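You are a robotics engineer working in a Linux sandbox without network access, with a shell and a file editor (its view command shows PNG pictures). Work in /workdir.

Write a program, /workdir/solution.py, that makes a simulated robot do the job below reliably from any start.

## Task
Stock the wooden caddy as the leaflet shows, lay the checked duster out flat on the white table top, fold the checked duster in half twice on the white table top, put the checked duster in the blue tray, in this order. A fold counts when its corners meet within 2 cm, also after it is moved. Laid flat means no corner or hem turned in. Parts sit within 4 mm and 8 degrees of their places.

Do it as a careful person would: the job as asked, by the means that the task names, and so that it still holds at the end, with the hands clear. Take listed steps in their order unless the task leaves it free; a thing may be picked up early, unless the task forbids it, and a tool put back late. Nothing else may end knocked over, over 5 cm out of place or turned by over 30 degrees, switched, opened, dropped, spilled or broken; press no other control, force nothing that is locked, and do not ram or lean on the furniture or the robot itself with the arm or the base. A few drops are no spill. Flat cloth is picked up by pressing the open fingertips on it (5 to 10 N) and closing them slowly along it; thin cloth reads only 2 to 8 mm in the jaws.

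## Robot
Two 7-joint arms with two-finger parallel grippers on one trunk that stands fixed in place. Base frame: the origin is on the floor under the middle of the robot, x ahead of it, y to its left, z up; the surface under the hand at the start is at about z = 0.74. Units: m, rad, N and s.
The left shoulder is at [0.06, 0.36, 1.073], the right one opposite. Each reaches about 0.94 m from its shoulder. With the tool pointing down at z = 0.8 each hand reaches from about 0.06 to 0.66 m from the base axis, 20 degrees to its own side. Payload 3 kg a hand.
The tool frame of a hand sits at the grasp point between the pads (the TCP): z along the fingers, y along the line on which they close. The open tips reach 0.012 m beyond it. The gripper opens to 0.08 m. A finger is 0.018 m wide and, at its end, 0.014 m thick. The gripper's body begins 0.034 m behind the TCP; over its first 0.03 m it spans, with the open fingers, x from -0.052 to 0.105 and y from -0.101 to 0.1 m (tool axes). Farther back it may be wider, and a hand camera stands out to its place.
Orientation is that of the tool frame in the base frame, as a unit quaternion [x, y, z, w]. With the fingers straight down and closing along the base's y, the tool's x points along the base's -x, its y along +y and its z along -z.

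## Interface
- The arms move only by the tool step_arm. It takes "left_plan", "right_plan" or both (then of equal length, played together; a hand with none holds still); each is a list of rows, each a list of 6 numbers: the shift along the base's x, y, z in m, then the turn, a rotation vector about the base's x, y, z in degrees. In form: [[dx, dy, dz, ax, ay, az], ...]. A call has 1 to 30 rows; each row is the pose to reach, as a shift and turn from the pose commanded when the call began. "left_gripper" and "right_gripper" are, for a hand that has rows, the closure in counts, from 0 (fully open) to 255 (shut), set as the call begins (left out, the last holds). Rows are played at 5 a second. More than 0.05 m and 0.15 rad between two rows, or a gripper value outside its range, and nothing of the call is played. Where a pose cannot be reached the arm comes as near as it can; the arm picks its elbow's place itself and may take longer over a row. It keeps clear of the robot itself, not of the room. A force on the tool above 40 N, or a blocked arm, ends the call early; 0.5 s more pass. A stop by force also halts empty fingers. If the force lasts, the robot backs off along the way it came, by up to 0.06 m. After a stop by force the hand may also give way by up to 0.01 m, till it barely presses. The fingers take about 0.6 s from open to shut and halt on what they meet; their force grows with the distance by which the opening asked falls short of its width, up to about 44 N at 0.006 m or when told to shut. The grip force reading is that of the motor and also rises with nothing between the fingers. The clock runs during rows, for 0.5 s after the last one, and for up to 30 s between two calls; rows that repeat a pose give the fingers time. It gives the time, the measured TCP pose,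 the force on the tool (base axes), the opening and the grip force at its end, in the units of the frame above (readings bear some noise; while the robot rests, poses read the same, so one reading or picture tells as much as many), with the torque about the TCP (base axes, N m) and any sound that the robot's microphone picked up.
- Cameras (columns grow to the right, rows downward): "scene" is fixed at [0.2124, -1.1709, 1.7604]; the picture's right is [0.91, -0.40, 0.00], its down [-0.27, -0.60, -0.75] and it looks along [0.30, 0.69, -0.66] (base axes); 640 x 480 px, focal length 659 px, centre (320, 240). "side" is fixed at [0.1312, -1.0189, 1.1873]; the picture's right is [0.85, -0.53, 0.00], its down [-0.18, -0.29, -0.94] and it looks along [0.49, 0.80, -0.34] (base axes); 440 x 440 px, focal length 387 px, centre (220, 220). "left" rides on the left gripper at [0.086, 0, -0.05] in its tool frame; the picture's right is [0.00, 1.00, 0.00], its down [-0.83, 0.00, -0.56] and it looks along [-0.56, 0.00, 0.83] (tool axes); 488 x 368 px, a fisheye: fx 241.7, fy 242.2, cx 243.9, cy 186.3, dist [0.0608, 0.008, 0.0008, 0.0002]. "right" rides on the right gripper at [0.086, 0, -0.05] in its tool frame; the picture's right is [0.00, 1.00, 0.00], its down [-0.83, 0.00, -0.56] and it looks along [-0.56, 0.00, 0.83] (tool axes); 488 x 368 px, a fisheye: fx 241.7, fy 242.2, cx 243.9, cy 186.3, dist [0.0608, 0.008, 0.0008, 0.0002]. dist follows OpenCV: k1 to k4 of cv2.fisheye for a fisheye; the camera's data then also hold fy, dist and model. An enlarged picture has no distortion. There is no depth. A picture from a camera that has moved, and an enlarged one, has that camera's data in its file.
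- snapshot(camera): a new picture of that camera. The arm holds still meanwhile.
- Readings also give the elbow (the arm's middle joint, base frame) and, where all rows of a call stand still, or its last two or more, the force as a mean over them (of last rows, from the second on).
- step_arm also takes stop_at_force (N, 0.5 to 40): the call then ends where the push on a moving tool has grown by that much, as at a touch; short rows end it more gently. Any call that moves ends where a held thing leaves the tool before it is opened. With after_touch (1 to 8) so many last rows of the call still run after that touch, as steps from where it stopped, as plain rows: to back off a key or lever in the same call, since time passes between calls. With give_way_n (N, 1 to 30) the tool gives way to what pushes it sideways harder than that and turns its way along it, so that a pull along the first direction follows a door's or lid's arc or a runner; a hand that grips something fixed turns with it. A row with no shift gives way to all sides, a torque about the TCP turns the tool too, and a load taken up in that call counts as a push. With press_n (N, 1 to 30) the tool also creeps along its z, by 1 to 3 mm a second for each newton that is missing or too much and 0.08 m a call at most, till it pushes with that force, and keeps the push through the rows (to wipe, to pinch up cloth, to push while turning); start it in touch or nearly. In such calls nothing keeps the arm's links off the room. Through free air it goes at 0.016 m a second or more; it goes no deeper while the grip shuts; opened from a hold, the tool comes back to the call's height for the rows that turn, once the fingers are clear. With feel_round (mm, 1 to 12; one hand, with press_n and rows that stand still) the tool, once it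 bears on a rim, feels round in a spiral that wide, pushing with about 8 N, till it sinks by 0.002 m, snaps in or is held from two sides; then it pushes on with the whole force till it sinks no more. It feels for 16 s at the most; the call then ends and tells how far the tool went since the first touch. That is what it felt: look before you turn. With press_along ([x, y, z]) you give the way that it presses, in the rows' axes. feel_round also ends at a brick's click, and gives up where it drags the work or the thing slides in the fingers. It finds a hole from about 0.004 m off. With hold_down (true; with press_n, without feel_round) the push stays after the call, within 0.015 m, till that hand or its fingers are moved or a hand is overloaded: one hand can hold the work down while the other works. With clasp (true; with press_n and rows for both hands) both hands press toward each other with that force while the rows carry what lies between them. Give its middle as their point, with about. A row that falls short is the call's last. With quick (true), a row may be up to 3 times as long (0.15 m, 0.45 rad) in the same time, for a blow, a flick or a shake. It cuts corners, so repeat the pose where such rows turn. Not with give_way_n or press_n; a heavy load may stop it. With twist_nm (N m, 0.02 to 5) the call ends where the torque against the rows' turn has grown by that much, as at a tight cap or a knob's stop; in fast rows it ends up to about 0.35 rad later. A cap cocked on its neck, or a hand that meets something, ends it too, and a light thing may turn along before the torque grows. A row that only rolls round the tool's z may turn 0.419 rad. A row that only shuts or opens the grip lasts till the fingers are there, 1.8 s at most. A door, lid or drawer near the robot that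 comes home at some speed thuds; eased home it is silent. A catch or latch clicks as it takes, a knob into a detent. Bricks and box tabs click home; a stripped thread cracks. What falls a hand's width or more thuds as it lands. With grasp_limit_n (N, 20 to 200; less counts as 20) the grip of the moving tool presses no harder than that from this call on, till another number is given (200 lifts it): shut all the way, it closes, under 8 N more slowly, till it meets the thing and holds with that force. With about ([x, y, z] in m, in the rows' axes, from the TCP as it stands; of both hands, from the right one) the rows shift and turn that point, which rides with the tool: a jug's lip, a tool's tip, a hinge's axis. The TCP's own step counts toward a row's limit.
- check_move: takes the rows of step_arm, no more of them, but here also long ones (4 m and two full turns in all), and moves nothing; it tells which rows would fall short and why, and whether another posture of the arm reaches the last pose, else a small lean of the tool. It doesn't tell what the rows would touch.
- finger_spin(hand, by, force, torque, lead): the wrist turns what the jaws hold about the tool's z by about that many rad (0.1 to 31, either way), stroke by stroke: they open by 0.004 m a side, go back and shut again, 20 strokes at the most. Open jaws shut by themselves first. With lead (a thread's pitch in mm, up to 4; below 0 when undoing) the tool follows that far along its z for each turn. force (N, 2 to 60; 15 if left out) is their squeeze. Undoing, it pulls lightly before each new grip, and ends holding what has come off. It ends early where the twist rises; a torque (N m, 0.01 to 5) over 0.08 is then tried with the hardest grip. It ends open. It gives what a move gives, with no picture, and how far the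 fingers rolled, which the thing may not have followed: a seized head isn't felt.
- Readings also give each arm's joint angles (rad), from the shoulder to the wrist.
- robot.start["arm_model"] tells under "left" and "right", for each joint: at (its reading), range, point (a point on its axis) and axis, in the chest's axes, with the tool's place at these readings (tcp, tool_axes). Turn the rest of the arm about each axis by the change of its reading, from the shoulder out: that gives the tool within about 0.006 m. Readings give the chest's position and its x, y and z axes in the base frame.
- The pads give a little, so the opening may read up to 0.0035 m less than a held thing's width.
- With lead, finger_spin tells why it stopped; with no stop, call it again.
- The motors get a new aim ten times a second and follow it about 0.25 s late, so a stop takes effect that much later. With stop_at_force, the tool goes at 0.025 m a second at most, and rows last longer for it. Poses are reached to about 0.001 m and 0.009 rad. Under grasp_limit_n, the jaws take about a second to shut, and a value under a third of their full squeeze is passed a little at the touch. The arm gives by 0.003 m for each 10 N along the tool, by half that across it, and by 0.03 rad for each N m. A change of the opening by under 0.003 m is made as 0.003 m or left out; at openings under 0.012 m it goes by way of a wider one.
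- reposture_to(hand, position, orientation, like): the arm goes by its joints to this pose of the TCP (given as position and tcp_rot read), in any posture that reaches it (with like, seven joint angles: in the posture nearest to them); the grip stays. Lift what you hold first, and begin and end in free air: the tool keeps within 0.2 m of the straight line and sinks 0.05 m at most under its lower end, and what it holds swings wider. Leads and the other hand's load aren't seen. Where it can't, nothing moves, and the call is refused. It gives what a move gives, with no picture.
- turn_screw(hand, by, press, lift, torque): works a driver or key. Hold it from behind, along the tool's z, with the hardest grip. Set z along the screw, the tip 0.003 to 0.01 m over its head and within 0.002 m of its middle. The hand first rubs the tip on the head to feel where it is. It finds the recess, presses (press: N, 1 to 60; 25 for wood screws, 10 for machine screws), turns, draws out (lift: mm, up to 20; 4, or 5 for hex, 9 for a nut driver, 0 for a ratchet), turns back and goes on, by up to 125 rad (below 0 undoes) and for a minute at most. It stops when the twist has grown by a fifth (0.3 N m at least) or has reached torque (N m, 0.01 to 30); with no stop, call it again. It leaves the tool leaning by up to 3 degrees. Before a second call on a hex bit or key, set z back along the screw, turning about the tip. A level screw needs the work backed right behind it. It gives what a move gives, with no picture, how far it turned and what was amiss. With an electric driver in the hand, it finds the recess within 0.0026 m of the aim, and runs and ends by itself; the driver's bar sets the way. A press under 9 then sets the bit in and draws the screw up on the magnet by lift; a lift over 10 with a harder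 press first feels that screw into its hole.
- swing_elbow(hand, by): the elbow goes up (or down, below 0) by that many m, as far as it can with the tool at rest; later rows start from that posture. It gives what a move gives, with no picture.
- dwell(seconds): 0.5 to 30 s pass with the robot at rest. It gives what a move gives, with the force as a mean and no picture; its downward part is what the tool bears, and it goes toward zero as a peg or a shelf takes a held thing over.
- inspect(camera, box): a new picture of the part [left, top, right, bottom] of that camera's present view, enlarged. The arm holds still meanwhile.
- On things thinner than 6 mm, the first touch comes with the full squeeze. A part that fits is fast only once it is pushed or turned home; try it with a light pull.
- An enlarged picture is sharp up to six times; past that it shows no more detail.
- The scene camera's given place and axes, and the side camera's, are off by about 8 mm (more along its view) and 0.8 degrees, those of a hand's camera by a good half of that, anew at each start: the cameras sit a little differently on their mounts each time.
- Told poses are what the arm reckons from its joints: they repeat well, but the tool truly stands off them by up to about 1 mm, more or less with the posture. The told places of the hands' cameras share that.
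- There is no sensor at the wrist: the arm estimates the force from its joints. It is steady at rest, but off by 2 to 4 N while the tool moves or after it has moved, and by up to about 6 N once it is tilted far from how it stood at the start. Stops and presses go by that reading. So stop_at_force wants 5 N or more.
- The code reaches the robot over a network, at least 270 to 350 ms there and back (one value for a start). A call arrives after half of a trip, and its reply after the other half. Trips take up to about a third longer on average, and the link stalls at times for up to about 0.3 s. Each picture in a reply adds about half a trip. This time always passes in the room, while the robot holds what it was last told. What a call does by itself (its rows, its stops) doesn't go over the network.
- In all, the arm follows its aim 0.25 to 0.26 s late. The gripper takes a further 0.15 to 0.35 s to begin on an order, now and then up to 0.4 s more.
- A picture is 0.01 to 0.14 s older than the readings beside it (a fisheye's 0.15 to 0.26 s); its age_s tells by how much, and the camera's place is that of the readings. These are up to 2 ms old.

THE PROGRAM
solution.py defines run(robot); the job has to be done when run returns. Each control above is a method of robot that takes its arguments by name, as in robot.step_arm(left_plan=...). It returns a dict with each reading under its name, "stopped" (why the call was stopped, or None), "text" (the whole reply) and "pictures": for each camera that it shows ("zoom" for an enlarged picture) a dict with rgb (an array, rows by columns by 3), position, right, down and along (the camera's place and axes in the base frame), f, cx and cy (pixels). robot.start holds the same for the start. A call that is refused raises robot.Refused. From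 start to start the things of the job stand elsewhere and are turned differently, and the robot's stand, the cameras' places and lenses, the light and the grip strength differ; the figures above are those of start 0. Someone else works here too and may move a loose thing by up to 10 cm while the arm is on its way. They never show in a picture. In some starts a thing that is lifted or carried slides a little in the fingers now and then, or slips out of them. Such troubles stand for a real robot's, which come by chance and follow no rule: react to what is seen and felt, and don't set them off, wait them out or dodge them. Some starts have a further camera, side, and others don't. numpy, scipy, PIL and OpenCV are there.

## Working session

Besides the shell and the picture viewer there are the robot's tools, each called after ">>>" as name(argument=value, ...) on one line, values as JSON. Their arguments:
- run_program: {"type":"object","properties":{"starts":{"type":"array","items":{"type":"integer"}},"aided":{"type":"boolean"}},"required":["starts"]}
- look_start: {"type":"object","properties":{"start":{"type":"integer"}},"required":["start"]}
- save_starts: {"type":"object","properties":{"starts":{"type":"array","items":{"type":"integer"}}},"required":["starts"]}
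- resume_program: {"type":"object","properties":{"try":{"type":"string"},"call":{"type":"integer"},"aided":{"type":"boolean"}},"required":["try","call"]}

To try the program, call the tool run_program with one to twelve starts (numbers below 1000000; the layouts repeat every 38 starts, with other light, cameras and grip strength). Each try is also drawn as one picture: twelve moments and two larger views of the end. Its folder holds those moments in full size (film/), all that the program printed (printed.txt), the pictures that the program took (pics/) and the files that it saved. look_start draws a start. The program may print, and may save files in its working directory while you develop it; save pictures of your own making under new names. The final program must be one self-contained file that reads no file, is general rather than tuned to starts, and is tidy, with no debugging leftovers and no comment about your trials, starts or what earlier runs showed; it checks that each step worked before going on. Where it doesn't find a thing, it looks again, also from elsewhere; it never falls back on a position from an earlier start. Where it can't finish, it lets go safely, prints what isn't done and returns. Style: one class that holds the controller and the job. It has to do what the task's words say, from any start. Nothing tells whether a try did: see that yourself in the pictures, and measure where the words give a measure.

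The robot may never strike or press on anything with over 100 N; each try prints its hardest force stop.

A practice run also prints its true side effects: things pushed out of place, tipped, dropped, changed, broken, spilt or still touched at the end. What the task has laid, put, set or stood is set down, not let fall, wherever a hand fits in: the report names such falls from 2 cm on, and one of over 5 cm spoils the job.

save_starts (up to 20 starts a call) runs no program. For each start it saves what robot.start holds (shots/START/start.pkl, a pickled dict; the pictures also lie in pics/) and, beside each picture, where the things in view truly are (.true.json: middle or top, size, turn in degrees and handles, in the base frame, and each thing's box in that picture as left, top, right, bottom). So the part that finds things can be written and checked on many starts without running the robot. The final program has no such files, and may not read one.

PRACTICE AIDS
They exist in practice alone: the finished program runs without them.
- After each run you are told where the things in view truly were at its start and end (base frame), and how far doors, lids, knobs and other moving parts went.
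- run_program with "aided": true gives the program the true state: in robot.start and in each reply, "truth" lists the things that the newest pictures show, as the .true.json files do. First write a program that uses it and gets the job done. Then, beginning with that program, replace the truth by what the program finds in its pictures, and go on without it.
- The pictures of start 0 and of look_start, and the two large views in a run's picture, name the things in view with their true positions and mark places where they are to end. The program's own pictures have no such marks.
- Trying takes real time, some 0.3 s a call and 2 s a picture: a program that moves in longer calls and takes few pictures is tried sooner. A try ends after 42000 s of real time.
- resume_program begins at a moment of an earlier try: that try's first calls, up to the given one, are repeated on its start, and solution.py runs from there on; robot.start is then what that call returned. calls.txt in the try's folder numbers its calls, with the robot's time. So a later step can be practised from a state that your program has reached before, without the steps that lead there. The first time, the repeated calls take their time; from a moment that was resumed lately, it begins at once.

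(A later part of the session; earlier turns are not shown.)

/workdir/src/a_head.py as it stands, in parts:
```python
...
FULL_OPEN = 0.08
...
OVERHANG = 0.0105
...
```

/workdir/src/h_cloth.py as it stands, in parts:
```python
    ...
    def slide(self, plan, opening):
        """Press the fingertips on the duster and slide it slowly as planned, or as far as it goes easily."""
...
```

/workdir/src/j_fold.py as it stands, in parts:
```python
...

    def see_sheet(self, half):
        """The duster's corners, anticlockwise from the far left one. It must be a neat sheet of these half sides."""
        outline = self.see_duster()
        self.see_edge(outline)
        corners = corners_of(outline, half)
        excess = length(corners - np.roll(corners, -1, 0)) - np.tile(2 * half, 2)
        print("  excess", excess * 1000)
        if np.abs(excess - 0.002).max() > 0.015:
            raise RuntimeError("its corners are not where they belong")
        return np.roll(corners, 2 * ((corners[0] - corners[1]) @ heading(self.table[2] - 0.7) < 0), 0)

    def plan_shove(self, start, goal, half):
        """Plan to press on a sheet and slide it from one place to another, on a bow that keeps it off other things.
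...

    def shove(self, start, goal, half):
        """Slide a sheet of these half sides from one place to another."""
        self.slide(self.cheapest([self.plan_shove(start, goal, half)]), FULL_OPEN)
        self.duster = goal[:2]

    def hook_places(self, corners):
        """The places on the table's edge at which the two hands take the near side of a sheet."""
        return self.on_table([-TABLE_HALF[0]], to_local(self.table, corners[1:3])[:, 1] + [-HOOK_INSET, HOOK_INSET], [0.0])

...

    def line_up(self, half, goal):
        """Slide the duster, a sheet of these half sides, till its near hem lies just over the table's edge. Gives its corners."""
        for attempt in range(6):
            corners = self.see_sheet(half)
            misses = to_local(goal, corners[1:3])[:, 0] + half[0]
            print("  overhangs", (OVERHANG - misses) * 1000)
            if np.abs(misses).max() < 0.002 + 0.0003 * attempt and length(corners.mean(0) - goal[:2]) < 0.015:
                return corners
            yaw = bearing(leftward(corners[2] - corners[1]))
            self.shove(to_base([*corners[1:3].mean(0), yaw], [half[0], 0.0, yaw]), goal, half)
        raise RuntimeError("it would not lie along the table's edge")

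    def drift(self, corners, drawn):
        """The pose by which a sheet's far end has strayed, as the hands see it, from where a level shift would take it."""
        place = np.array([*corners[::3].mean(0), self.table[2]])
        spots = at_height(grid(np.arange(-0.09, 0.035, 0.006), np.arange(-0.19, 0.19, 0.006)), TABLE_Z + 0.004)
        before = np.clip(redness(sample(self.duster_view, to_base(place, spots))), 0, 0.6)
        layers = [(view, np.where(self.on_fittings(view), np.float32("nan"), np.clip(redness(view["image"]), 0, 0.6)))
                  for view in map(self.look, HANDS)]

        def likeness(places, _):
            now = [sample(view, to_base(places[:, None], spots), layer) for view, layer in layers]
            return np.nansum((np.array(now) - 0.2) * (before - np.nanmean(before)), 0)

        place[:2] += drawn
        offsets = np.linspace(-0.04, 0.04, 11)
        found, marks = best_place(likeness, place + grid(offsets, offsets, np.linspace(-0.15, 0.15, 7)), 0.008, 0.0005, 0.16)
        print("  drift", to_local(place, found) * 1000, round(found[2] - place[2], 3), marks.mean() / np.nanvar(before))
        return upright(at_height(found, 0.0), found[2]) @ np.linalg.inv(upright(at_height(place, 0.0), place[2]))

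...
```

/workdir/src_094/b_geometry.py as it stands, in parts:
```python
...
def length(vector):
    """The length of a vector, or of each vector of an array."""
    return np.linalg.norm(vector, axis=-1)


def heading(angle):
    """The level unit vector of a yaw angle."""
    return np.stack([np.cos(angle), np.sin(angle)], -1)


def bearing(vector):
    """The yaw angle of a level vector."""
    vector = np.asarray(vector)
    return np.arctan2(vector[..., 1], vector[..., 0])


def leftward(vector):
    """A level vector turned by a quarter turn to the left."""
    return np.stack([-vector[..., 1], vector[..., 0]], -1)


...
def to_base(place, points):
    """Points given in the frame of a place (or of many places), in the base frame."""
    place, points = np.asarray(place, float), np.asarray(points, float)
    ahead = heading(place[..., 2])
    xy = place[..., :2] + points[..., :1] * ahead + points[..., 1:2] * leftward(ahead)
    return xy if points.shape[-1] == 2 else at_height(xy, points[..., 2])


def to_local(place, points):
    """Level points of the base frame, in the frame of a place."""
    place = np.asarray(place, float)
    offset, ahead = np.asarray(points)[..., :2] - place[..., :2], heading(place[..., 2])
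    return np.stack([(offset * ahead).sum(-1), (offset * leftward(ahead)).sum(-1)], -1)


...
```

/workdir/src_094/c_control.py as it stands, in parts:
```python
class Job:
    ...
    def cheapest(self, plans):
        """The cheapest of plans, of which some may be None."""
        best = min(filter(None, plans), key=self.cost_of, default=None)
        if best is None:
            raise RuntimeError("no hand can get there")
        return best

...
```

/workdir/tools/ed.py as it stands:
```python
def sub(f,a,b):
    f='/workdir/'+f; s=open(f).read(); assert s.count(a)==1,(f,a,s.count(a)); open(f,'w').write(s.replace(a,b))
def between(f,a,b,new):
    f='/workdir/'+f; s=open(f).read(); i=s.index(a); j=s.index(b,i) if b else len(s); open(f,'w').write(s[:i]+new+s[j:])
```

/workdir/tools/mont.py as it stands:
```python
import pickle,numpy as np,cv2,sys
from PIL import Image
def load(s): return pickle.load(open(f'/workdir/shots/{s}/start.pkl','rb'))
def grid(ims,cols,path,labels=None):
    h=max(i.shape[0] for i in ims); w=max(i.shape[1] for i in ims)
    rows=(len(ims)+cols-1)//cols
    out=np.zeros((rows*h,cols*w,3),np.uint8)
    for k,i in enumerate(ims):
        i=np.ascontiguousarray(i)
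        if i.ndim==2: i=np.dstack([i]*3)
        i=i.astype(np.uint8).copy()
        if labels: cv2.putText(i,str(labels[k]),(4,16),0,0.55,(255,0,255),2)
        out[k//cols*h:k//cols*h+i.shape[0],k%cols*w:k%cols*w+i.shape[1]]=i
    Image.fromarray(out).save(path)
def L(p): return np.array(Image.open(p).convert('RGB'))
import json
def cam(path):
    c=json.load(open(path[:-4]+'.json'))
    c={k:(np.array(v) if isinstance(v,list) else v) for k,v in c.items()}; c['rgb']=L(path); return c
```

```bash
cd /workdir && cat src/i_flat.py src/k_run.py dev/hook.py dev/f5.py dev/g1.py tools/build.sh
```

```text
    # ------------------------------------------------------------ laying the duster flat

    def trail(self, tips, span):
        """Lift the duster by one tip, so that it untwists, and trail it out on the table."""
        grips = [(np.array([*to_base(tip[:3], [-0.04, 0.0, tip[2]]), PINCH_Z + 0.01]), {hand: np.zeros(3)}, {"on": 0.7 * rank})
                 for rank, tip in enumerate(tips[:3]) for hand in HANDS]
        _, plan, end = self.plan_lay(grips, LONGEST_HANG, 0.14, span, (LONGEST_HANG, 0.05, 0.02))
        print("  act tr")
        self.pinch(plan, span)
        self.follow(plan, 2, 6, 0.03, settle=6)
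        self.follow(plan, 6, -1, 0.025)
        self.duster = to_base(end, [-0.2, 0.0])
        self.let_go(plan, TIP_SPAN)

    def plan_spread(self, hold, span):
        """Plan to lay the duster out from a hold. A whole hem is let go beyond the edge, where it cannot turn in."""
        grips = []
        for way, back in itertools.product((1, -1), (False, True)):
            place, grip = self.ridge_grip(*hold.spots[::way])
            if back:
                place[2], grip = wrap(place[2] + np.pi), {hand: -pinch for hand, pinch in grip.items()}
            grips.append((place, grip, {"out": 0.0, "in": 5.0, "on": 7.0} if hold.opened else {"in": 0.0, "on": 2.0}))
        width = max(length(hold.spots[0] - hold.spots[1]) + 2 * INSET, 2 * DUSTER_HALF[1])
        return self.plan_lay(grips, hold.hang, width, span, (0.08, 0.04, 0.012))

    def pull_taut(self, plan, station, end):
        """Draw the hands apart till the cloth between them is taut, and widen the rest of their plan to match."""
        across = unit(self.aim["left"][:2, 3] - self.aim["right"][:2, 3])
        shifts = {}
        for hand in HANDS:
            arm = self.aim[hand][:2, 3] - self.arms[hand]["points"][0, :2]
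            shifts[hand] = 0.06 * SIDE[hand] * across
            shifts[hand] *= length(arm + shifts[hand]) < max(0.72, length(arm) + 0.005)
        if self.nudge(shifts, 0.005, stop_at_force=5):
            self.nudge({hand: -0.006 * SIDE[hand] * across for hand in HANDS})
        self.check_hold(HANDS)
        print("  taut %.3f" % length(self.aim["left"][:2, 3] - self.aim["right"][:2, 3]))
        balls, choices = self.gripper_balls(TIP_SPAN), []
        for aside in np.arange(-0.08, 0.09, 0.02):
            paths = {hand: [shifted(pose, 0.0, (self.aim[hand] - way["path"][station])[:2, 3] + aside * leftward(heading(end[2])))
                            for pose in way["path"]] for hand, way in plan.items()}
            centres = np.array([transform(pose, balls[:, :3]) for path in paths.values() for pose in path[station:]])
            choices.append((min((gap(self.obstacles(), centres) - balls[:, 3]).min(), 0.01) - 0.01 * abs(aside), paths))
        for hand, path in max(choices, key=lambda choice: choice[0])[1].items():
            plan[hand]["path"] = path

    def spread(self, hold, plan, end, span):
        """Lift the duster with both hands as planned, pull it taut between them and draw it out on the table."""
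        print("  act %s%.1f" % ("W" if hold.opened else "H", hold.merit), end)
        self.pinch(plan, span)
        self.follow(plan, 2, 6, 0.03, settle=2)
        self.pull_taut(plan, 5, end)
        self.note_hang()
        self.follow(plan, 6, -3, 0.02)
        self.follow(plan, -3, -1, 0.01)
        self.duster = to_base(end, [-hold.hang / 2, 0.0])
        self.let_go(plan, TIP_SPAN)

    def plan_slide(self, outline):
        """If the duster hangs open over the table's edge, a plan to press on its far corners and slide it in."""
        depths, widths = (to_local(self.table, outline) + [TABLE_HALF[0], 0.0]).T
        across = widths[depths > 0.6 * depths.max()]
        if depths.min() > 0.006 or depths.max() < 0.13 or np.ptp(across) < 0.29:
            return None
        for back in (0.06, 0.04, 0.1, 0.14):
            tracks, full = {}, 2 * DUSTER_HALF[int(np.ptp(across) > 0.36)]
            for hand, side in SIDE.items():
                along = (across.min() + across.max()) / 2 + side * max(np.ptp(across) / 2 - 0.05, 0.115)
                depth = depths[np.abs(widths - along) < 0.01].max()
                shift = np.clip(full + EDGE_GAP - depth, 0.02, 0.13)
                rows = np.array([[0.0, 0.0, 0.0], [shift, 0.003 * side, 0.0]]) + [depth - back - TABLE_HALF[0], along, self.table[2]]
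                tracks[hand] = np.c_[to_base(self.table, rows), [PINCH_Z + 0.008] * 2]
            inset = min(length(outline - track[0, :2]).min() for track in tracks.values())
            plan = inset > 0.025 and self.plan_pinches(tracks, SLIDE_SPAN, pressed=(0, 1))
            if plan and self.free_room(outline + shift * heading(self.table[2]), 1).min() > 0.005:
                return plan
        return None

    def open_up(self, outline, marks, held, misses, chance):
        """Lift the duster and lay it down more open. What hung free the last time is better than the spots held.

        chance tells how much of the choice is left to the dice. After misses the jaws open wider, a little aside.
        """
        def doubt(spots):
            return sum(length(spots - spot).min() < 0.07 for spot in held) ** 2 + chance * self.dice.random()

        best, most, span = None, 0.3, RETRY_SPANS[misses % len(RETRY_SPANS)]
        aside = self.dice.uniform(-0.006, 0.006, (2, 2)) * min(misses, 2)
        holds = [hold._replace(merit=hold.merit - 0.16 * (doubt(hold.spots) - chance / 2), spots=hold.spots + aside)
                 for hold in holds_of(self.duster_view, outline, marks, self.table) if not self.folded]
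        print("  holds", *["%.2f%s" % (hold.merit, "W" * int(hold.opened)) for hold in holds])
        for hold in sorted(holds, key=lambda hold: -hold.merit):
            if hold.merit > most + 0.1:
                with suppress(RuntimeError):
                    cost, *how = self.plan_spread(hold, span)
                    if hold.merit - 0.08 * cost > most:
                        best, most = (hold, *how), hold.merit - 0.08 * cost
        if best is not None:
            self.spread(*best, span)
        else:
            tips = sorted(tips_of(outline), key=lambda tip: tip[3] + doubt(tip[:2]) - 10 * length(tip[:2] - self.duster))
            self.trail(tips, FULL_OPEN if self.folded else span)
        self.folded = False

    def lay_flat(self):
        """Open the duster up till it lies flat."""
        held, misses = [], 0
        for attempt in range(self.rounds):
            outline = self.see_duster()
            marks, inward = hem_marks(self.duster_view, outline), misses < 2 and self.plan_slide(outline)
            if not inward and lies_flat(outline, marks, 0.0005 * max(attempt - 8, 0)):
                print("  flat True")
                return
            try:
                if inward:
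                    print("  act sl")
                    self.slide(inward, SLIDE_SPAN)
                else:
                    self.open_up(outline, marks, held, misses, 2 * misses + 0.2 * attempt)
                held, misses = [pose[:2, 3] for pose in self.aim.values() if pose[2, 3] < CARRY_Z + HOVER and not inward], 0
            except RuntimeError as trouble:
                print(f"Trouble in laying the duster out: {trouble}")
                self.put_down()
                misses += 1
        raise RuntimeError("it would not lie flat")


    # ------------------------------------------------------------ the job

    def stock_caddy(self):
        """Seat all the parts, in the leaflet's order."""
        self.get_bearings()
        for step in STOCK:
            try:
                self.stock_part(step)
            except RuntimeError as trouble:
                raise RuntimeError(f"the {step.colour} {step.shape.name}: {trouble}") from trouble

    def put_duster_away(self, home):
        """Lay the duster flat, fold it twice and stow it. After a mishap it is laid flat anew."""
        for _ in range(6):
            self.lay_flat()
            print("STAGE flat")
            try:
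                self.fold(DUSTER_HALF, THINNEST, -0.002)
                self.fold(FOLDED_HALF, DOUBLE)
                self.stow()
                print("STAGE stowed", spread(TC(self)) if self.truth else 0)
                return
            except RuntimeError as trouble:
                print(f"Trouble with the duster: {trouble}")
                self.put_down()
        raise RuntimeError("it would not stay folded")

    def tidy_duster(self):
        """Draw the tray aside to make room, put the duster away in it and draw it back."""
        self.duster, self.heap = self.duster if self.heap else self.work_spot(), []
        self.see_tray()
        home = self.home = self.tray
        self.drag_tray(self.on_table([-0.15], [-0.54], [0.0])[0])
        try:
            self.put_duster_away(home)
        finally:
            self.drag_tray(home)
        self.see_sheet(QUARTER_HALF)
        print("STAGE home", spread(TC(self)) if self.truth else 0)
import sys, time, pickle, traceback
def setup(robot):
    sys.stdout=open('log.txt','w',buffering=1); np.set_printoptions(precision=4,suppress=True,linewidth=200)
    job=Job(robot); job.t0=time.time(); job.ncall=0; job.truth={}
    order=job.order
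    def logged(control,**a):
        r=order(control,**a); job.ncall+=1
        for t in r.get('truth') or []:
            o=job.truth.get(t['name']); job.truth[t['name']]=t
            if o and 'centre' in t and 'tape' not in t['name'] and length(np.subtract(o['centre'],t['centre']))>0.012 and max(o['centre'][2],t['centre'][2])<(0.8 if 'leaf' not in t['name'] else 2): print('  MOVED',t['name'],o['centre'],t['centre'],o.get('yaw'),t.get('yaw'),'tilt',t.get('tilt'))
        if r.get('truth'): job.truths=r['truth']
        H=[h for h in HANDS if h+'_plan' in a or a.get('hand')==h]
        print('#%d %.1f/%.0f'%(job.ncall,job.readings['t'],time.time()-job.t0),control[:4],a.get('camera',''),*[f"{h[0]} n{len(a.get(h+'_plan',[]))} p{job.readings[h+'_position']} f{job.readings[h+'_contact_force']} w{job.opening(h)}" for h in H],
              'dq %.2f'%np.abs(job.joints(a['hand'])-a['like']).max() if 'like' in a else '',*[k for k in a if k in('press_n','stop_at_force','feel_round')],r.get('stopped') or '')
        return r
    job.order=logged
    def note_held(view,held,step):
        c=transform(view['tool']@held,[0,0,step.shape.height/2]); T=[t for t in getattr(job,'truths',[]) if step.shape.name in t['name'] and step.colour in t['name']]
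        if T:
            t=min(T,key=lambda t:length(t['centre']-c)); d=(t['centre']-c)@(view['tool']@held)[:3,:3]
            if length(d)>0.003 or t['tilt']>3:
                print('  SLID',d*1000,t['tilt']); job.saved.setdefault('slid',[]).append((view,held,step[0],step[1][0],t))
    def note_trouble(step):
        job.order('snapshot',camera='scene')
        print('  TRUTH',[(t['centre'],t['tilt']) for t in getattr(job,'truths',[]) if step.shape.name in t['name'] and step.colour in t['name']])
    def note_stray(views,step,spot):
        T=[t for t in getattr(job,'truths',[]) if step.shape.name in t['name'] and step.colour in t['name']]
        print('  STRAY TRUTH',[(t['centre'],t['tilt']) for t in T]); job.nstray=getattr(job,'nstray',0)+1
        dump('stray%d'%job.nstray,dict(views=views,step=STOCK.index(step),spot=spot,truth=T,state=state(job),wide=getattr(job,'wide',None)))
    spots=job.stray_spots
    def stray_spots(views,colour): job.wide=views; return spots(views,colour)
    job.stray_spots=stray_spots
    def note_duster(views,outline):
        job.ndust=getattr(job,'ndust',0)+1; d=job.truth.get('checked duster')
        if d: D=np.array(d['own_corners']); print('  DUSTER',job.ndust,D[:,:2].tolist(),'adj',np.round(length(D-np.roll(D,-1,0))*1000),d['top_z'],d['lies_open'])
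        dump('dust%02d'%job.ndust,dict(views=[{k:v for k,v in w.items() if k!='whole'} for w in views],outline=outline,truth=d,state=state(job),call=job.ncall))
    def note_fold(tag,plan):
        if not job.truth or tag=='drawn': return
        for h in HANDS if tag in('shut','over') else ['right'] if tag=='drawn' else []: job.order('inspect',camera=h,box=[144,130,344,330])
        if tag=='end': return
        F=np.array([*to_base(job.table,[-TABLE_HALF[0],0]),job.table[2]]); D=TC(job); X=np.c_[to_local(F,D),D[:,2]-TABLE_Z]*1000
        if tag=='start': job.corder=np.lexsort((-X[:,1],X[:,0]>100)); job.cmid=X[:,1].mean()
        print('  P',tag,np.round(X[job.corder]-[0,job.cmid,0]).astype(int).tolist(),*['%s %s w%.1f'%(h[0],np.round(np.r_[to_local(F,job.pose(h)[:3,3]),job.pose(h)[2,3]-PINCH_Z]*1000-[0,job.cmid,0]),job.opening(h)*1000) for h in HANDS],'draw %d'%(1000*job.draw))
    job.note_fold=note_fold; job.span,job.press=0.07,10; job.rounds=10
    job.note_duster=note_duster; job.note_hang=job.note_action=lambda:None
    job.note_stray=note_stray; job.note_held=note_held; job.note_trouble=note_trouble
    return job
def pack(x):
    if isinstance(x,dict): return {k:(v.astype(np.float16) if k in('image','whole') else pack(v)) for k,v in x.items()}
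    if isinstance(x,(list,tuple)): return [pack(v) for v in x]
    return x
def dump(name,x): pickle.dump(pack(x),open(name+'.pkl','wb'))
def state(j):
    d={k:getattr(j,k,None) for k in ('table','tray','leaflet','caddy','heap','duster','home','mount','gains','rest','arms')}
    d['loose']=[(p.colour,p.shape.name,p.spot,p.axis) for p in j.loose]; d['seated']=[STOCK.index(p) for p in j.seated]; return d
def restore(j,d):
    SH={s.name:s for s in (SPOOL,POT,ROLL)}
    for k,v in d.items(): setattr(j,k,v)
    j.loose=[Part(c,SH[n],np.array(s),np.array(a)) for c,n,s,a in d['loose']]; j.seated=[STOCK[i] for i in d['seated']]
def resume(robot):
    import base64
    st=robot.start
    if 'left_position' not in st: st=dict(st,**robot.dwell(seconds=0.5))
    S=pickle.loads(base64.b64decode(STATES)); key=min(S,key=lambda k:np.abs(np.r_[st['left_position'],st['right_position']]-k).sum())
    Job.arm_model=lambda s,h:S[key]['arms'][h]
    class R:
        start=st
        def __getattr__(s,k): return getattr(robot,k)
    job=setup(R()); restore(job,S[key]); return job
def duster(job,cam='scene'):
    job.order('snapshot',camera=cam); d=job.truth['checked duster']; print('   duster',d['own_corners'],d['top_z'],d['lies_open']); return np.array(d['own_corners'])
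def spread(C): return length(C[:,None]-C).max()
def layers(job,yaw,tag):
    job.order('snapshot',camera='scene'); d=job.truth['checked duster']; D=np.array(d['own_corners']); R=np.c_[to_local([*D.mean(0)[:2],yaw],D),D[:,2]-D[:,2].mean()]
    print('  L',tag,np.round(R*1000).astype(int).tolist(),'adj',np.round(length(D-np.roll(D,-1,0))*1000),'max %.0f'%(1000*spread(D)),d['top_z'],d['lies_open']); return D
def watch(job,zoom=None):
    order=job.order
    def watched(control,**a):
        r=order(control,**a)
        if control=='step_arm':
            l,q=job.pose('left')[:3,3],job.pose('right')[:3,3]
            if zoom:
                for h in HANDS: order('inspect',camera=h,box=zoom)
            else: order('snapshot',camera='scene')
            d=job.truth['checked duster']; D=np.array(d['own_corners'])
            print('  W%d'%job.ncall,np.round(np.c_[to_local([*(l+q)[:2]/2,bearing(-leftward((l-q)[:2]))],D),D[:,2]-l[2]]*1000).astype(int).tolist(),d['top_z'],'z%.3f'%l[2],[job.opening(h) for h in HANDS])
        return r
    job.order=watched
def shot(job,size=0.25,cams=('scene',)):
    c=np.mean([job.pose(h)[:3,3] for h in HANDS if job.pose(h)[2,3]<1.0 or job.opening(h)<0.02] or [at_height(job.duster,0.8)],0)-[0,0,0.05]
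    for cam in cams:
        if cam not in job.saved: job.saved[cam]=job.look(cam)
        v=job.saved[cam]; half=size*v['focal'][0]/length(c-v['frame'][:3,3])
        Job.order(job,'inspect',camera=cam,box=np.round(np.clip(project(v,c)+[[-half],[half]],0,v['image'].shape[1::-1])).astype(int).ravel().tolist())
def film(job,size=0.22,cams=('scene',)):
    order=job.order
    def filmed(control,**a):
        r=order(control,**a)
        if control=='step_arm': shot(job,size,cams)
        return r
    job.order=filmed
def TC(job): return np.array(job.truth['checked duster']['own_corners'])
def ACW(job):
    D=TC(job)[:,:2]; return D if leftward(D[1]-D[0])@(D[2]-D[1])>0 else D[::-1]
def close(job,p,yaw,h=0.2,slant=0.8,r=0.1):
    v=job.look_at(np.array(p[:2]),h,slant=slant,yaw=yaw)
    if v is not None: job.enlarge(v,at_height(p[:2],TABLE_Z),r)
class Enough(BaseException): pass
def run(robot):
    job=setup(robot); note=job.note_duster; job.rounds=30; job.draw=0
    def counted(*a):
        note(*a)
        if time.time()-job.t0>3600 and not job.folded or job.ndust>60: job.drag_tray=lambda g:None; raise Enough
    job.note_duster=counted
    try:
        job.stock_caddy(); print('STAGE stocked',job.ncall); dump('stocked',state(job))
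        job.tidy_duster()
        for h in HANDS: job.park(h)
    except Enough: pass
    except Exception: traceback.print_exc(file=sys.stdout)
    dump('state',state(job))
def run(robot):
    job=resume(robot); job.loose=[p for p in job.loose if p.spot[1]<0.25]; job.draw=0
    try:
        job.fold(FOLDED_HALF,DOUBLE); job.stow()
    except Exception: traceback.print_exc(file=sys.stdout)
#!/bin/bash
cd /workdir; cat src/[a-y]_*.py "$@" > solution.py; python3 -c "import ast;ast.parse(open('solution.py').read())"
```

```bash
cd /workdir && cat dev/g2.py dev/g3.py; cat tools/feas3.py; cat tools/lib.py
```

```text
def lipt(job,place,yaw,lean,row):
    x,z,w,t=row[0]/1000,row[1]/1000,row[2]/1000,(row[3] if len(row)>3 else HOOK_TILT)
    P=tool_pose([0,0,0],place[2]+yaw,t*heading(place[2])+lean*heading(place[2]+yaw)); up=P[:3,1]*np.sign(P[:2,1]@heading(place[2]))
    return rigid(P[:3,:3],at_height(to_base(place,[x,0]),TABLE_Z+z)-0.012*P[:3,2]+w/2*up)
def rel(job,tag):
    job.order('inspect',camera='scene',box=[200,100,560,400]) if tag in('hang',) else None
    F=np.array([*to_base(job.table,[-TABLE_HALF[0],0]),job.table[2]]); D=TC(job); X=np.c_[to_local(F,D),D[:,2]-TABLE_Z]*1000
    if not hasattr(job,'lay'): job.lay=np.argsort(X[:,2])
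    X=X[job.lay]; print('X',tag,'B1 x%d'%X[0,0],np.round(X[1:]-X[0]).astype(int).tolist(),'w %.1f %.1f'%tuple(1000*job.opening(h) for h in HANDS))
def trial(job,goal,name,track,over,pics=()):
    C=job.line_up(QUARTER_HALF,to_base(goal,[STOW_OVER-over,0,goal[2]])); print('X ==',name,over); rel(job,'start'); ch={}
    for h,p in zip(HANDS,job.hook_places(C)):
        ch[h]=[(2*abs(l),[lipt(job,p,y,l,r) for r in [(track[0][0],50,80),*track,(35,45,0,0),(90,122,0,0),(110,192,0,0),(170,157,0,0),(60,47,0,0),(10,13,0,0)]]) for y,l in grid([-np.pi/2,np.pi/2],[0,.2,-.2,.4,-.4])]
    plan=job.cheapest([job.plan(ch,FULL_OPEN,0.0,swings=(0.0,-0.5,0.5,-1.0,1.0,-1.4,1.4))]); job.take_up(plan); job.follow(plan,0,2,0.015,opening=0.08)
    for k,r in enumerate(track[1:],2):
        job.follow(plan,k,k+1,0.004,opening=r[2]/1000,grasp_limit_n=200)
        if k-len(track)-1 in pics or k==len(track): job.order('inspect',camera='right',box=[124,90,364,330]); job.keep(job.readings['pictures']['zoom']['rgb'],name+str(r))
    rel(job,'shut'); n=len(track)+1
    job.follow(plan,n,n+3,0.015); job.follow(plan,n+3,None,0.015); job.order('inspect',camera='right',box=[124,90,364,330]); rel(job,'laid'); job.keep(job.readings['pictures']['zoom']['rgb'],'laid')
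    job.set_jaws(plan,0.03); job.nudge(dict.fromkeys(plan,-0.035*heading(goal[2]))); job.withdraw(plan)
def keeper(job):
    job.kept=0
    def keep(im,t):
        im=cv2.resize(np.ascontiguousarray(im[::-1,::-1,::-1]),(400,400),interpolation=cv2.INTER_AREA); cv2.putText(im,t,(3,20),0,0.7,(255,0,255),2); cv2.imwrite('k%03d.jpg'%job.kept,im); job.kept+=1
    job.keep=keep
def run(robot):
    job=resume(robot); job.loose=[p for p in job.loose if p.spot[1]<0.25]; job.draw=0; keeper(job)
    pre=[(-32,-11,80),(-9,-11,80),(-1,-6,80),(-1,6,80)]; P=(-5,-3,-2)
    try:
        goal,_=job.stow_spots(); C=job.see_sheet(QUARTER_HALF)
        job.shove(np.array([*C.mean(0),bearing(C[0]-C[1])]),goal+[0,0,np.pi],QUARTER_HALF)
        for k in range(2): trial(job,goal,'O',pre+[(3,7,60),(6,7.5,40),(9,8,20),(12,9,0)],0.0115,P)
        for k in range(2): trial(job,goal,'A',pre+[(5,10,60),(9,11,40),(13,11,20),(18,11,0)],0.0115,P)
        job.see_duster(); rel(job,'end')
    except Exception: traceback.print_exc(file=sys.stdout)
from lib import *
import sys
def one(s):
    j=truth_job(s); j.loose=[]; j.seated=list(STOCK); home=j.tray; j.tray=j.on_table([-0.15],[-0.54],[0.0])[0]; out=['%2d'%s]
    E=np.array([*to_base(j.table,[-TABLE_HALF[0],0]),j.table[2]]); loc=lambda p:np.round(to_local(E,p),2)
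    try:
        a,b=j.stow_spots(); j.duster=a[:2]; out+=[a[:2].round(2),loc(a)[1],round(b[2]-a[2],2),'%.1f'%j.cost_of(j.plan_stow(to_base(a,rectangle(QUARTER_HALF)),b)),*j.plan_drag(b)]
    except RuntimeError as e: out+=[str(e)]
    print(*out,flush=True)
for s in map(int,sys.argv[1:]): one(s)
import sys,glob,types,pickle,time; sys.path.insert(0,'/workdir/tools')
import numpy as np, cv2
import truth as TR
from mont import grid as montage, L
np.set_printoptions(precision=4,suppress=True,linewidth=170)
exec(''.join(open(f).read() for f in sorted(glob.glob('/workdir/src/[a-y]_*.py'))))
def job(s):
    return Job(types.SimpleNamespace(start=TR.load(s)))
def start_views(j): return [j.view_of(p,c) for c,p in j.robot.start['pictures'].items()]
def u8(im): return np.nan_to_num(im).clip(0,255).astype(np.uint8)
def topshow(im): return np.ascontiguousarray(u8(im).swapaxes(0,1)[::-1,::-1])
def unpack(x):
    if isinstance(x,dict): return {k:(v.astype(np.float32) if k in('image','whole') else unpack(v)) for k,v in x.items()}
    if isinstance(x,(list,tuple)): return [unpack(v) for v in x]
    return x
def undump(p): return unpack(pickle.load(open(p,'rb')))
class Fake:
    """kinematic stand-in for the robot"""
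    class Refused(Exception): pass
    def __init__(s,n): s.start=TR.load(n); s.job=None; s.n=0
    def put(s,h,q):
        T=s.job.flange(h,q[None])[0]; return {h+'_position':T[:3,3],h+'_tcp_rot':Rotation.from_matrix(T[:3,:3]).as_quat(),h+'_joint angles':q,'stopped':None,'text':''}
    def reposture_to(s,hand,like,**k): s.n+=1; return s.put(hand,np.array(like))
    def snapshot(s,camera): return {'pictures':{camera:s.start['pictures'][camera]}}
    def step_arm(s,**a):
        r={}
        for h in HANDS:
            if h+'_plan' in a:
                q=s.job.joints(h)[None]; T=s.job.aim[h]
                for row in a[h+'_plan']:
                    q,ok=s.job.solve(h,q,rigid(Rotation.from_rotvec(row[3:],degrees=True).as_matrix()@T[:3,:3],T[:3,3]+row[:3])[None],3)
                r.update(s.put(h,q[0]))
                if h+'_gripper' in a: r[h+'_gripper_width']=max(0.003,0.08*(1-a[h+'_gripper']/255))
        return r
def fake(n):
    r=Fake(n); r.job=Job(r); return r.job

def recal(j,S,more=()):
    for h in HANDS:
        V,c=S[h]; j.mount[h]=np.eye(4)
        for v in V: j.remount(v)
        j.fit_mount(h,V,j.track_features(V,c))
    for v in [*S['survey'],*more]: j.remount(v)

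def truth_job(s):
    j=fake(s); T=TR.things(s); V=start_views(j)
    def pl(n):
        t=TR.get(T,n); return np.array([*t.get('centre',t.get('top'))[:2],np.radians(t['yaw']+90)])
    j.table=pl('white table top'); j.tray=pl('tray'); j.find_leaflet(V)
    for h in HANDS: j.park(h)
    j.caddy=pl('wooden caddy')
    for t in T:
        for sh in (SPOOL,POT,ROLL):
            if sh.name in t['name']: j.loose.append(Part(t['name'].split()[0],sh,at_height(t['centre'],TABLE_Z)))
    j.T=T
    return j
exec(open('/workdir/dev/hook.py').read())
def pic_view(j,f):
    import json
    p=json.load(open(f[:-4]+'.json')); p['rgb']=L(f); cam=f.split('_')[-1][:-4]
    if cam in HANDS:
        told=rigid(np.transpose([p[a] for a in ('right','down','along')]),p['position']); s=j.robot.start; q=s['pictures'][cam]
        t0=rigid(np.transpose([q[a] for a in ('right','down','along')]),q['position']); T=told@np.linalg.inv(t0)@rigid(Rotation.from_quat(s[cam+'_tcp_rot']).as_matrix(),s[cam+'_position'])
        j.readings[cam+'_position']=T[:3,3]; j.readings[cam+'_tcp_rot']=Rotation.from_matrix(T[:3,:3]).as_quat()
        j.readings[cam+'_joint angles']=j.trace(cam,T[None,None],np.zeros(1))[0][0,0]; j.readings[OTHER[cam]+'_joint angles']=j.rest[OTHER[cam]]
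    return j.view_of(p,cam)
def run_job(r,name='state'):
    j=fake(int(r.split('start')[-1])%38); d=pickle.load(open(r+'/%s.pkl'%name,'rb')); restore(j,d.get('state',d)); return j
```

```bash
cd /workdir && cat tools/stages.py; ls runs | awk -F_ '{print $1}' | uniq -c | tail -25; sed -n 275,300p src/b_geometry.py; du -sh runs
```

```text
import sys,glob,pickle,numpy as np
L=lambda v:np.linalg.norm(v,axis=-1)
for d in sorted(sum((glob.glob(a) for a in sys.argv[1:]),[])):
    out=[];last=None
    for f in sorted(glob.glob(d+'/dust*.pkl')):
        p=pickle.load(open(f,'rb')); t=p['truth']
        if not t: continue
        D=np.array(t['own_corners']); adj=L(D-np.roll(D,-1,0))*1000; sp=L(D[:,None]-D).max()*1000
        s=np.sort(adj)
        if sp<70: txt='Q %s z%s =%d'%(np.round(adj).astype(int).tolist(),np.round((D[:,2]-.74)*1000).astype(int).tolist(),sp)
        elif s[1]<45 and s[2]>280: txt='H %d %d'%(s[0],s[1])
        else: continue
        if txt!=last: out.append(f[-6:-4]+':'+txt.replace(', ',' '))
        last=txt
    if out: print(d.split('/')[-1],' | '.join(out))
      1 076
      1 077
     12 078
      1 079
     12 080
     10 081
     10 082
      1 083
      1 084
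      1 085
      1 086
      1 087
      1 088
      1 089
      1 090
      1 091
      1 092
      1 093
     12 094
      2 095
      1 096
      1 097
      1 098
      1 099
      1 100


def tips_of(outline):
    """The tips of an outline, as rows of x, y, the yaw that each points to and its angle.

    A tip with square sides is taken to be where they meet, for a cream check there is not in the outline.
    """
    ahead, behind = (unit(np.roll(outline, -reach, 0) - outline) for reach in (25, -25))
    angles, tips = (bearing(behind) - bearing(ahead)) % (2 * np.pi), []
    for k in np.flatnonzero((angles == ndimage.minimum_filter1d(angles, 51, mode="wrap")) & (angles < 2.35)):
        sides = [line_through(outline[(k + way * np.arange(9, 42)) % len(outline)]) for way in (1, -1)]
        corner, cosine = crossing(*sides), sides[0][1] @ sides[1][1]
        if abs(cosine) < 0.4 and length(corner - outline[k]) < 0.02:
            tips.append([*corner, bearing(-sides[0][1] - sides[1][1]), np.arccos(cosine)])
        else:
            tips.append([*outline[k], bearing(-ahead[k] - behind[k]), angles[k]])
    return np.reshape(tips, (-1, 4))


def hem_marks(view, outline):
    """Along an outline: about 1 on a red hem, -1 on a cream one, and unsteady on a fold.

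    The first stripe runs along every hem at the same distance from it.
    """
    ways = ndimage.uniform_filter1d(np.roll(outline, -9, 0) - np.roll(outline, 9, 0), 9, axis=0, mode="wrap")
    places = np.c_[ndimage.uniform_filter1d(outline, 17, axis=0, mode="wrap"), bearing(ways)]
9.3G	runs
```

```bash
cd /workdir && cp -r src src_100 && cat > /tmp/e1.py <<'EOF'
exec(open('tools/ed.py').read())
f='src/j_fold.py'
sub(f,'''    def see_sheet(self, half):
        """The duster's corners, anticlockwise from the far left one. It must be a neat sheet of these half sides."""''',
'''    def see_sheet(self, half, facing=0.0):
        """The duster's corners, anticlockwise from the far left one as one faces a yaw.

        It must be a neat sheet of these half sides.
        """''')
sub(f,"@ heading(self.table[2] - 0.7) < 0), 0)","@ heading(facing) < 0), 0)")
between(f,"    def shove(self","    def hook_places",'')
between(f,"    def line_up(self","    def drift(self",'''    def line_up(self, half, goal, turn=0.0):
        """Slide the duster, a sheet of these half sides, till its near hem lies just over the table's edge. Gives its corners.

        turn tells about how far it has to be turned for that.
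        """
        facing = goal[2] - turn
        for attempt in range(7):
            corners = self.see_sheet(half, facing)
            misses = to_local(goal, corners[1:3])[:, 0] + half[0]
            print("  overhangs", (OVERHANG - misses) * 1000)
            if np.abs(misses).max() < 0.002 + 0.0003 * attempt and length(corners.mean(0) - goal[:2]) < 0.015:
                return corners
            facing = bearing(leftward(corners[2] - corners[1]))
            start = to_base([*corners[1:3].mean(0), facing], [half[0], 0.0, facing])
            facing += self.slide(self.cheapest([self.plan_shove(start, goal, half)]), FULL_OPEN)
            self.duster = goal[:2]
        raise RuntimeError("it would not lie along the table's edge")

''')
EOF
cat tools/ed.py; python3 /tmp/e1.py; grep -n "def hook_places" -B6 -A4 src/j_fold.py
```

```text
def sub(f,a,b):
    f='/workdir/'+f; s=open(f).read(); assert s.count(a)==1,(f,a,s.count(a)); open(f,'w').write(s.replace(a,b))
def between(f,a,b,new):
    f='/workdir/'+f; s=open(f).read(); i=s.index(a); j=s.index(b,i) if b else len(s); open(f,'w').write(s[:i]+new+s[j:])
55-            if len(grip) == 1 or (tracks["left"] - tracks["right"])[:, 1].mean() > 0:
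56-                options.append((0.1 * rank + cost + 4 * max(stretch - 0.79, 0), tracks))
57-        plans = (self.plan_pinches(tracks, FULL_OPEN, pressed=range(len(shares)))
58-                 for _, tracks in sorted(options, key=lambda option: option[0]))
59-        return next(filter(None, plans), None)
60-
61:    def hook_places(self, corners):
62-        """The places on the table's edge at which the two hands take the near side of a sheet."""
63-        return self.on_table([-TABLE_HALF[0]], to_local(self.table, corners[1:3])[:, 1] + [-HOOK_INSET, HOOK_INSET], [0.0])
64-
65-    def plan_hook(self, corners, tracks, draw=0.0, rise=0.0):
```

```bash
cd /workdir && grep -h "^X\|overhangs\|excess" runs/100_*/log.txt; cat src/d_see.py | head -130
```

```text
    # ------------------------------------------------------------ seeing

    def view_of(self, picture, camera):
        """A white-balanced picture with its camera's data, the robot's own parts blanked out as NaN."""
        image = picture["rgb"].astype(np.float32)
        if camera not in self.gains:
            pixels = image[::4, ::4].reshape(-1, 3)
            pale = pixels[(pixels.min(1) > 0.72 * pixels.max(1)) & (pixels.max(1) < 250)]
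            self.gains[camera] = 170 / np.median(pale[pale[:, 0] >= np.percentile(pale[:, 0], 35)], 0)
        told = rigid(np.transpose([picture[axis] for axis in ("right", "down", "along")]), picture["position"])
        view = {"camera": camera, "told": told, "frame": told, "tool": self.pose(camera) if camera in HANDS else None,
                "focal": np.array([picture["f"], picture.get("fy", picture["f"])]),
                "centre": np.array([picture["cx"], picture["cy"]]) - 0.5, "dist": picture.get("dist"),
                "image": image * self.gains[camera]}
        view["whole"] = view["image"].copy()
        self.remount(view)
        rows, columns = image.shape[:2]
        lines = sight_lines(view, np.stack(np.meshgrid(np.arange(1.5, columns, 4), np.arange(1.5, rows, 4)), -1))
        hidden = np.zeros(lines.shape[:2], bool)
        for hand in HANDS:
            centres, radii = self.body(hand, self.joints(hand)[None], self.opening(hand))
            offsets, radii = centres[0] - view["frame"][:3, 3], 1.15 * radii + 0.003
            apart = length(offsets) > np.maximum(1.2 * radii, 0.06)
            widths = np.sqrt(1 - (radii[apart] / length(offsets[apart])) ** 2)
            hidden |= (lines @ unit(offsets[apart]).T > widths).any(-1)
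        hidden = cv2.resize(hidden.astype(np.uint8), (columns, rows), interpolation=cv2.INTER_NEAREST)
        blank = ndimage.binary_dilation(ndimage.binary_erosion(image.max(-1) == 0, iterations=2), iterations=6)
        view["image"][(hidden > 0) | blank] = np.nan
        return view

    def remount(self, view):
        """Set a hand camera's view to where that camera is known to sit."""
        if view["tool"] is not None:
            view["frame"] = view["tool"] @ self.mount[view["camera"]] @ np.linalg.inv(view["tool"]) @ view["told"]

    def look(self, camera):
        """A new view from a camera."""
        return self.view_of(self.order("snapshot", camera=camera)["pictures"][camera], camera)

    def enlarge(self, view, point, reach):
        """A new, enlarged view of what lies within reach of a point in a hand camera's last view."""
        half = reach * view["focal"][0] / length(point - view["frame"][:3, 3])
        box = np.clip(project(view, point) + [[-half], [half]], 0, view["image"].shape[1::-1])
        reply = self.order("inspect", camera=view["camera"], box=np.round(box).astype(int).ravel().tolist())
        return self.view_of(reply["pictures"]["zoom"], view["camera"])

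    def viewpoints(self, hand, target, height, yaw=None, slant=0.3):
        """Choices of poses whose camera, height above a point, sees it from about slant off the vertical."""
        outward = bearing(target[:2] - self.arms[hand]["points"][0, :2])
        wanted = self.table[2] if yaw is None else yaw
        choices = []
        for turn, extra, tilt in grid([0, -0.4, 0.4, -0.8, 0.8], [0, 0.15, 0.3, 0.45], [0, 0.25, 0.5]):
            ahead = heading(wanted + turn)
            eye = at_height(target[:2] - height * np.tan(slant + extra) * ahead, TABLE_Z + height)
            pose = camera_pose(eye, wanted + turn, tilt * heading(outward) + (slant + extra - 0.45) * ahead)
            choices.append((abs(turn) + 3 * extra + 3 * tilt + 30 * max(0.25 - pose[0, 3], 0), [pose]))
        return choices

    def look_at(self, target, height, hands=HANDS, margin=0.025, **how):
        """A view of a point of the table from the hand camera that gets there best, or None."""
        plans = [self.plan({hand: self.viewpoints(hand, target, height, **how)}, margin=margin) for hand in hands]
        costs = [plan[hand]["cost"] + length(target[:2] - self.arms[hand]["points"][0, :2]) if plan else np.inf
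                 for hand, plan in zip(hands, plans)]
        for k in np.argsort(costs)[:np.isfinite(costs).sum()]:
            with suppress(RuntimeError):
                self.take_up(plans[k])
                return self.look(hands[k])
        return None

    @staticmethod
    def track_features(views, centre):
        """The pixels (views x features, NaN if lost) of small features of the things about a centre."""
        step, level = 0.001, TABLE_Z + 0.025
        raster = level_grid(centre, 0.26, step, level)
        pictures, valid = [], []
        for view in views:
            grey = np.log(sample(view, raster)[..., 1] + 15)
            seen = np.isfinite(grey)
            grey = np.where(seen, grey, np.nanmean(grey))
            detail = cv2.GaussianBlur(grey, (0, 0), 1.0) - cv2.GaussianBlur(grey, (0, 0), 8.0)
            pictures.append(np.clip(128 + 110 * detail, 0, 255).astype(np.uint8))
            valid.append(ndimage.minimum_filter(seen, 25, mode="constant").astype(np.uint8))
        first = cv2.goodFeaturesToTrack(pictures[0], 250, 0.02, 8, mask=valid[0], blockSize=9)
        if first is None:
            raise RuntimeError("the camera shows nothing to take its bearings by")
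        tracks = [first[:, 0]]
        for picture, seen in zip(pictures[1:], valid[1:]):
            there, found, _ = cv2.calcOpticalFlowPyrLK(pictures[0], picture, first, None, winSize=(15, 15), maxLevel=3)
            back, _, _ = cv2.calcOpticalFlowPyrLK(picture, pictures[0], there, None, winSize=(15, 15), maxLevel=3)
            good = (found[:, 0] > 0) & (length(back - first)[:, 0] < 0.3)
            good &= ndimage.map_coordinates(seen, there[:, 0, ::-1].T, order=0) > 0
            tracks.append(np.where(good[:, None], there[:, 0], np.nan))
        tracks = np.array(tracks)
        tracks = tracks[:, np.isfinite(tracks[..., 0]).sum(0) >= 3]
        return np.array([project(view, at_height(raster[0, 0, :2] + step * track, level))
                         for view, track in zip(views, tracks)])

    def fit_mount(self, hand, views, pixels):
        """Shift and turn a hand's camera till its sight lines to each feature meet. Gives their median miss."""
        seen = np.isfinite(pixels[..., 0])

        def misses(change):
            turn = Rotation.from_rotvec(change[3:]).as_matrix()
            self.mount[hand] = rigid(turn, change[:3] + CAMERA_SEAT - turn @ CAMERA_SEAT)
            for view in views:
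                self.remount(view)
            lines = np.array([sight_lines(view, np.nan_to_num(row)) for view, row in zip(views, pixels)])
            eyes = np.array([view["frame"][:3, 3] for view in views])[:, None, :, None]
            across = (np.eye(3) - lines[..., None] * lines[..., None, :]) * seen[..., None, None]
            points = np.linalg.solve(across.sum(0) + 1e-9 * np.eye(3), (across @ eyes).sum(0))
            return (across @ unit((points - eyes)[..., 0])[..., None])[..., 0][seen]

        best = least_squares(lambda change: np.r_[misses(change).ravel(), 0.2 * change], np.zeros(6),
                             loss="cauchy", f_scale=0.001, x_scale=0.005, diff_step=None, max_nfev=30)
        return np.median(length(misses(best.x)))

    def calibrate(self, hand, centre):
        """Learn how a hand's camera sits on its mount, by turning it over the things about a centre."""
        ahead = unit(centre - self.arms[hand]["points"][0, :2])
        views = []
        for k, (turn, pitch, roll) in enumerate(((0.0, -0.15, 0.0), (0.0, -0.6, 0.0), (-0.6, -0.2, 0.45),
                                                 (-1.5, 0.0, 0.15), (0.0, 0.3, 0.0), (0.6, -0.2, -0.45),
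                                                 (1.5, 0.0, -0.15))):
            choices = []
            for share, back in grid([1.0, 0.8, 0.6, 0.4], [0.07, 0.1, 0.14]):
                eye = at_height(centre - back * ahead + 0.03 * min(k, 1) * heading(2.4 * k), TABLE_Z + 0.29)
                choices.append((10 * back - 3 * share, [camera_pose(eye, bearing(ahead) + share * turn,
                                                                    share * (pitch * ahead + roll * leftward(ahead)))]))
            plan = self.plan({hand: choices}, margin=0.045)
            if plan is not None:
```

```bash
cd /workdir && ls runs/100_*; grep -h "^X\|overhangs\|excess" runs/100_*/*.txt | cut -c1-150
```

```text
calls.txt
film
film.png
log.txt
pics
printed.txt
solution.py
```

```bash
cd /workdir && ls -la runs/100_* runs/099_* | head -60; cat runs/100_*/log.txt | cut -c1-200 | head -20; df -h . | tail -1
```

```text
runs/099_start148:
total 16456
drwxr-xr-x   4 agent agent    4096 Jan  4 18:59 .
drwxr-xr-x 216 agent agent   12288 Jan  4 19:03 ..
-rw-r--r--   1 agent agent    7971 Jan  1  1970 calls.txt
-rw-r--r--   1 agent agent 1440709 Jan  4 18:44 dust01.pkl
-rw-r--r--   1 agent agent 1440706 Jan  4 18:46 dust02.pkl
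-rw-r--r--   1 agent agent 1440690 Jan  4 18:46 dust03.pkl
-rw-r--r--   1 agent agent 1440722 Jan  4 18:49 dust04.pkl
-rw-r--r--   1 agent agent 1440690 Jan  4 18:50 dust05.pkl
-rw-r--r--   1 agent agent 1440706 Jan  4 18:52 dust06.pkl
-rw-r--r--   1 agent agent 1440690 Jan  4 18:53 dust07.pkl
-rw-r--r--   1 agent agent 1440706 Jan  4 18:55 dust08.pkl
-rw-r--r--   1 agent agent 1440674 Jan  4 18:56 dust09.pkl
-rw-r--r--   1 agent agent 1440658 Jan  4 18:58 dust10.pkl
drwxr-xr-x   2 agent agent    4096 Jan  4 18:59 film
-rw-r--r--   1 agent agent 1346289 Jan  1  1970 film.png
-rw-r--r--   1 agent agent   42276 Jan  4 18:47 k000.jpg
-rw-r--r--   1 agent agent   42260 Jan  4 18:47 k001.jpg
-rw-r--r--   1 agent agent   41646 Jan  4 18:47 k002.jpg
-rw-r--r--   1 agent agent   39870 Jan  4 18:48 k003.jpg
-rw-r--r--   1 agent agent   38958 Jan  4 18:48 k004.jpg
-rw-r--r--   1 agent agent   42326 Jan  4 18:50 k005.jpg
-rw-r--r--   1 agent agent   42034 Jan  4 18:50 k006.jpg
-rw-r--r--   1 agent agent   41443 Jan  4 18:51 k007.jpg
-rw-r--r--   1 agent agent   40424 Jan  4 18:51 k008.jpg
-rw-r--r--   1 agent agent   38449 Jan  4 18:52 k009.jpg
-rw-r--r--   1 agent agent   42370 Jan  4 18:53 k010.jpg
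-rw-r--r--   1 agent agent   41971 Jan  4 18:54 k011.jpg
-rw-r--r--   1 agent agent   42093 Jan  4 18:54 k012.jpg
-rw-r--r--   1 agent agent   40814 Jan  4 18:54 k013.jpg
-rw-r--r--   1 agent agent   38196 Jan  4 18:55 k014.jpg
-rw-r--r--   1 agent agent   41286 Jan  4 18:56 k015.jpg
-rw-r--r--   1 agent agent   41901 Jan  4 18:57 k016.jpg
-rw-r--r--   1 agent agent   42587 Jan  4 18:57 k017.jpg
-rw-r--r--   1 agent agent   41425 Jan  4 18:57 k018.jpg
-rw-r--r--   1 agent agent   38465 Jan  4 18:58 k019.jpg
-rw-r--r--   1 agent agent   17453 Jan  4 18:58 log.txt
drwxr-xr-x   2 agent agent    4096 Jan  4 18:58 pics
-rw-r--r--   1 agent agent       0 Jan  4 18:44 printed.txt
-rw-r--r--   1 agent agent  155425 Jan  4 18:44 solution.py

runs/100_start148:
total 1576
drwxr-xr-x   4 agent agent    4096 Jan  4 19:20 .
drwxr-xr-x 216 agent agent   12288 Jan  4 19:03 ..
-rw-r--r--   1 agent agent    8240 Jan  1  1970 calls.txt
drwxr-xr-x   2 agent agent    4096 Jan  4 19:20 film
-rw-r--r--   1 agent agent 1415361 Jan  1  1970 film.png
-rw-r--r--   1 agent agent     592 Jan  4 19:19 log.txt
drwxr-xr-x   2 agent agent    4096 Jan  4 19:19 pics
-rw-r--r--   1 agent agent       0 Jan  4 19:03 printed.txt
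-rw-r--r--   1 agent agent  152723 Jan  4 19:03 solution.py
#1 780.3/1 snap scene  
#2 786.4/4 repo  l n0 p[0.3284, 0.2576, 0.8826] f[1.6, -1.6, 1.3] w0.0302 dq 0.05 
#3 786.4/5 snap left  
#4 786.4/6 insp left  
#5 790.8/9 repo  l n0 p[0.3628, 0.0321, 0.8825] f[-0.9, -0.6, -1.0] w0.0302 dq 0.04 
#6 790.8/10 snap left  
#7 790.8/10 insp left  
#8 797.3/14 repo  l n0 p[0.3324, 0.5464, 1.0402] f[1.7, -0.6, 0.6] w0.0302 dq 0.01 
#9 799.7/16 repo  r n0 p[0.463, -0.2547, 0.9525] f[0.3, 0.1, -0.5] w0.0301 dq 0.00 
#10 802.0/18 repo  r n0 p[0.2592, 0.0338, 0.8828] f[-0.2, 0.4, -1.1] w0.0301 dq 0.19 
#11 802.0/18 snap right  
#12 802.0/19 insp right  
/dev/vda        252G   11G   71G  14% /
```

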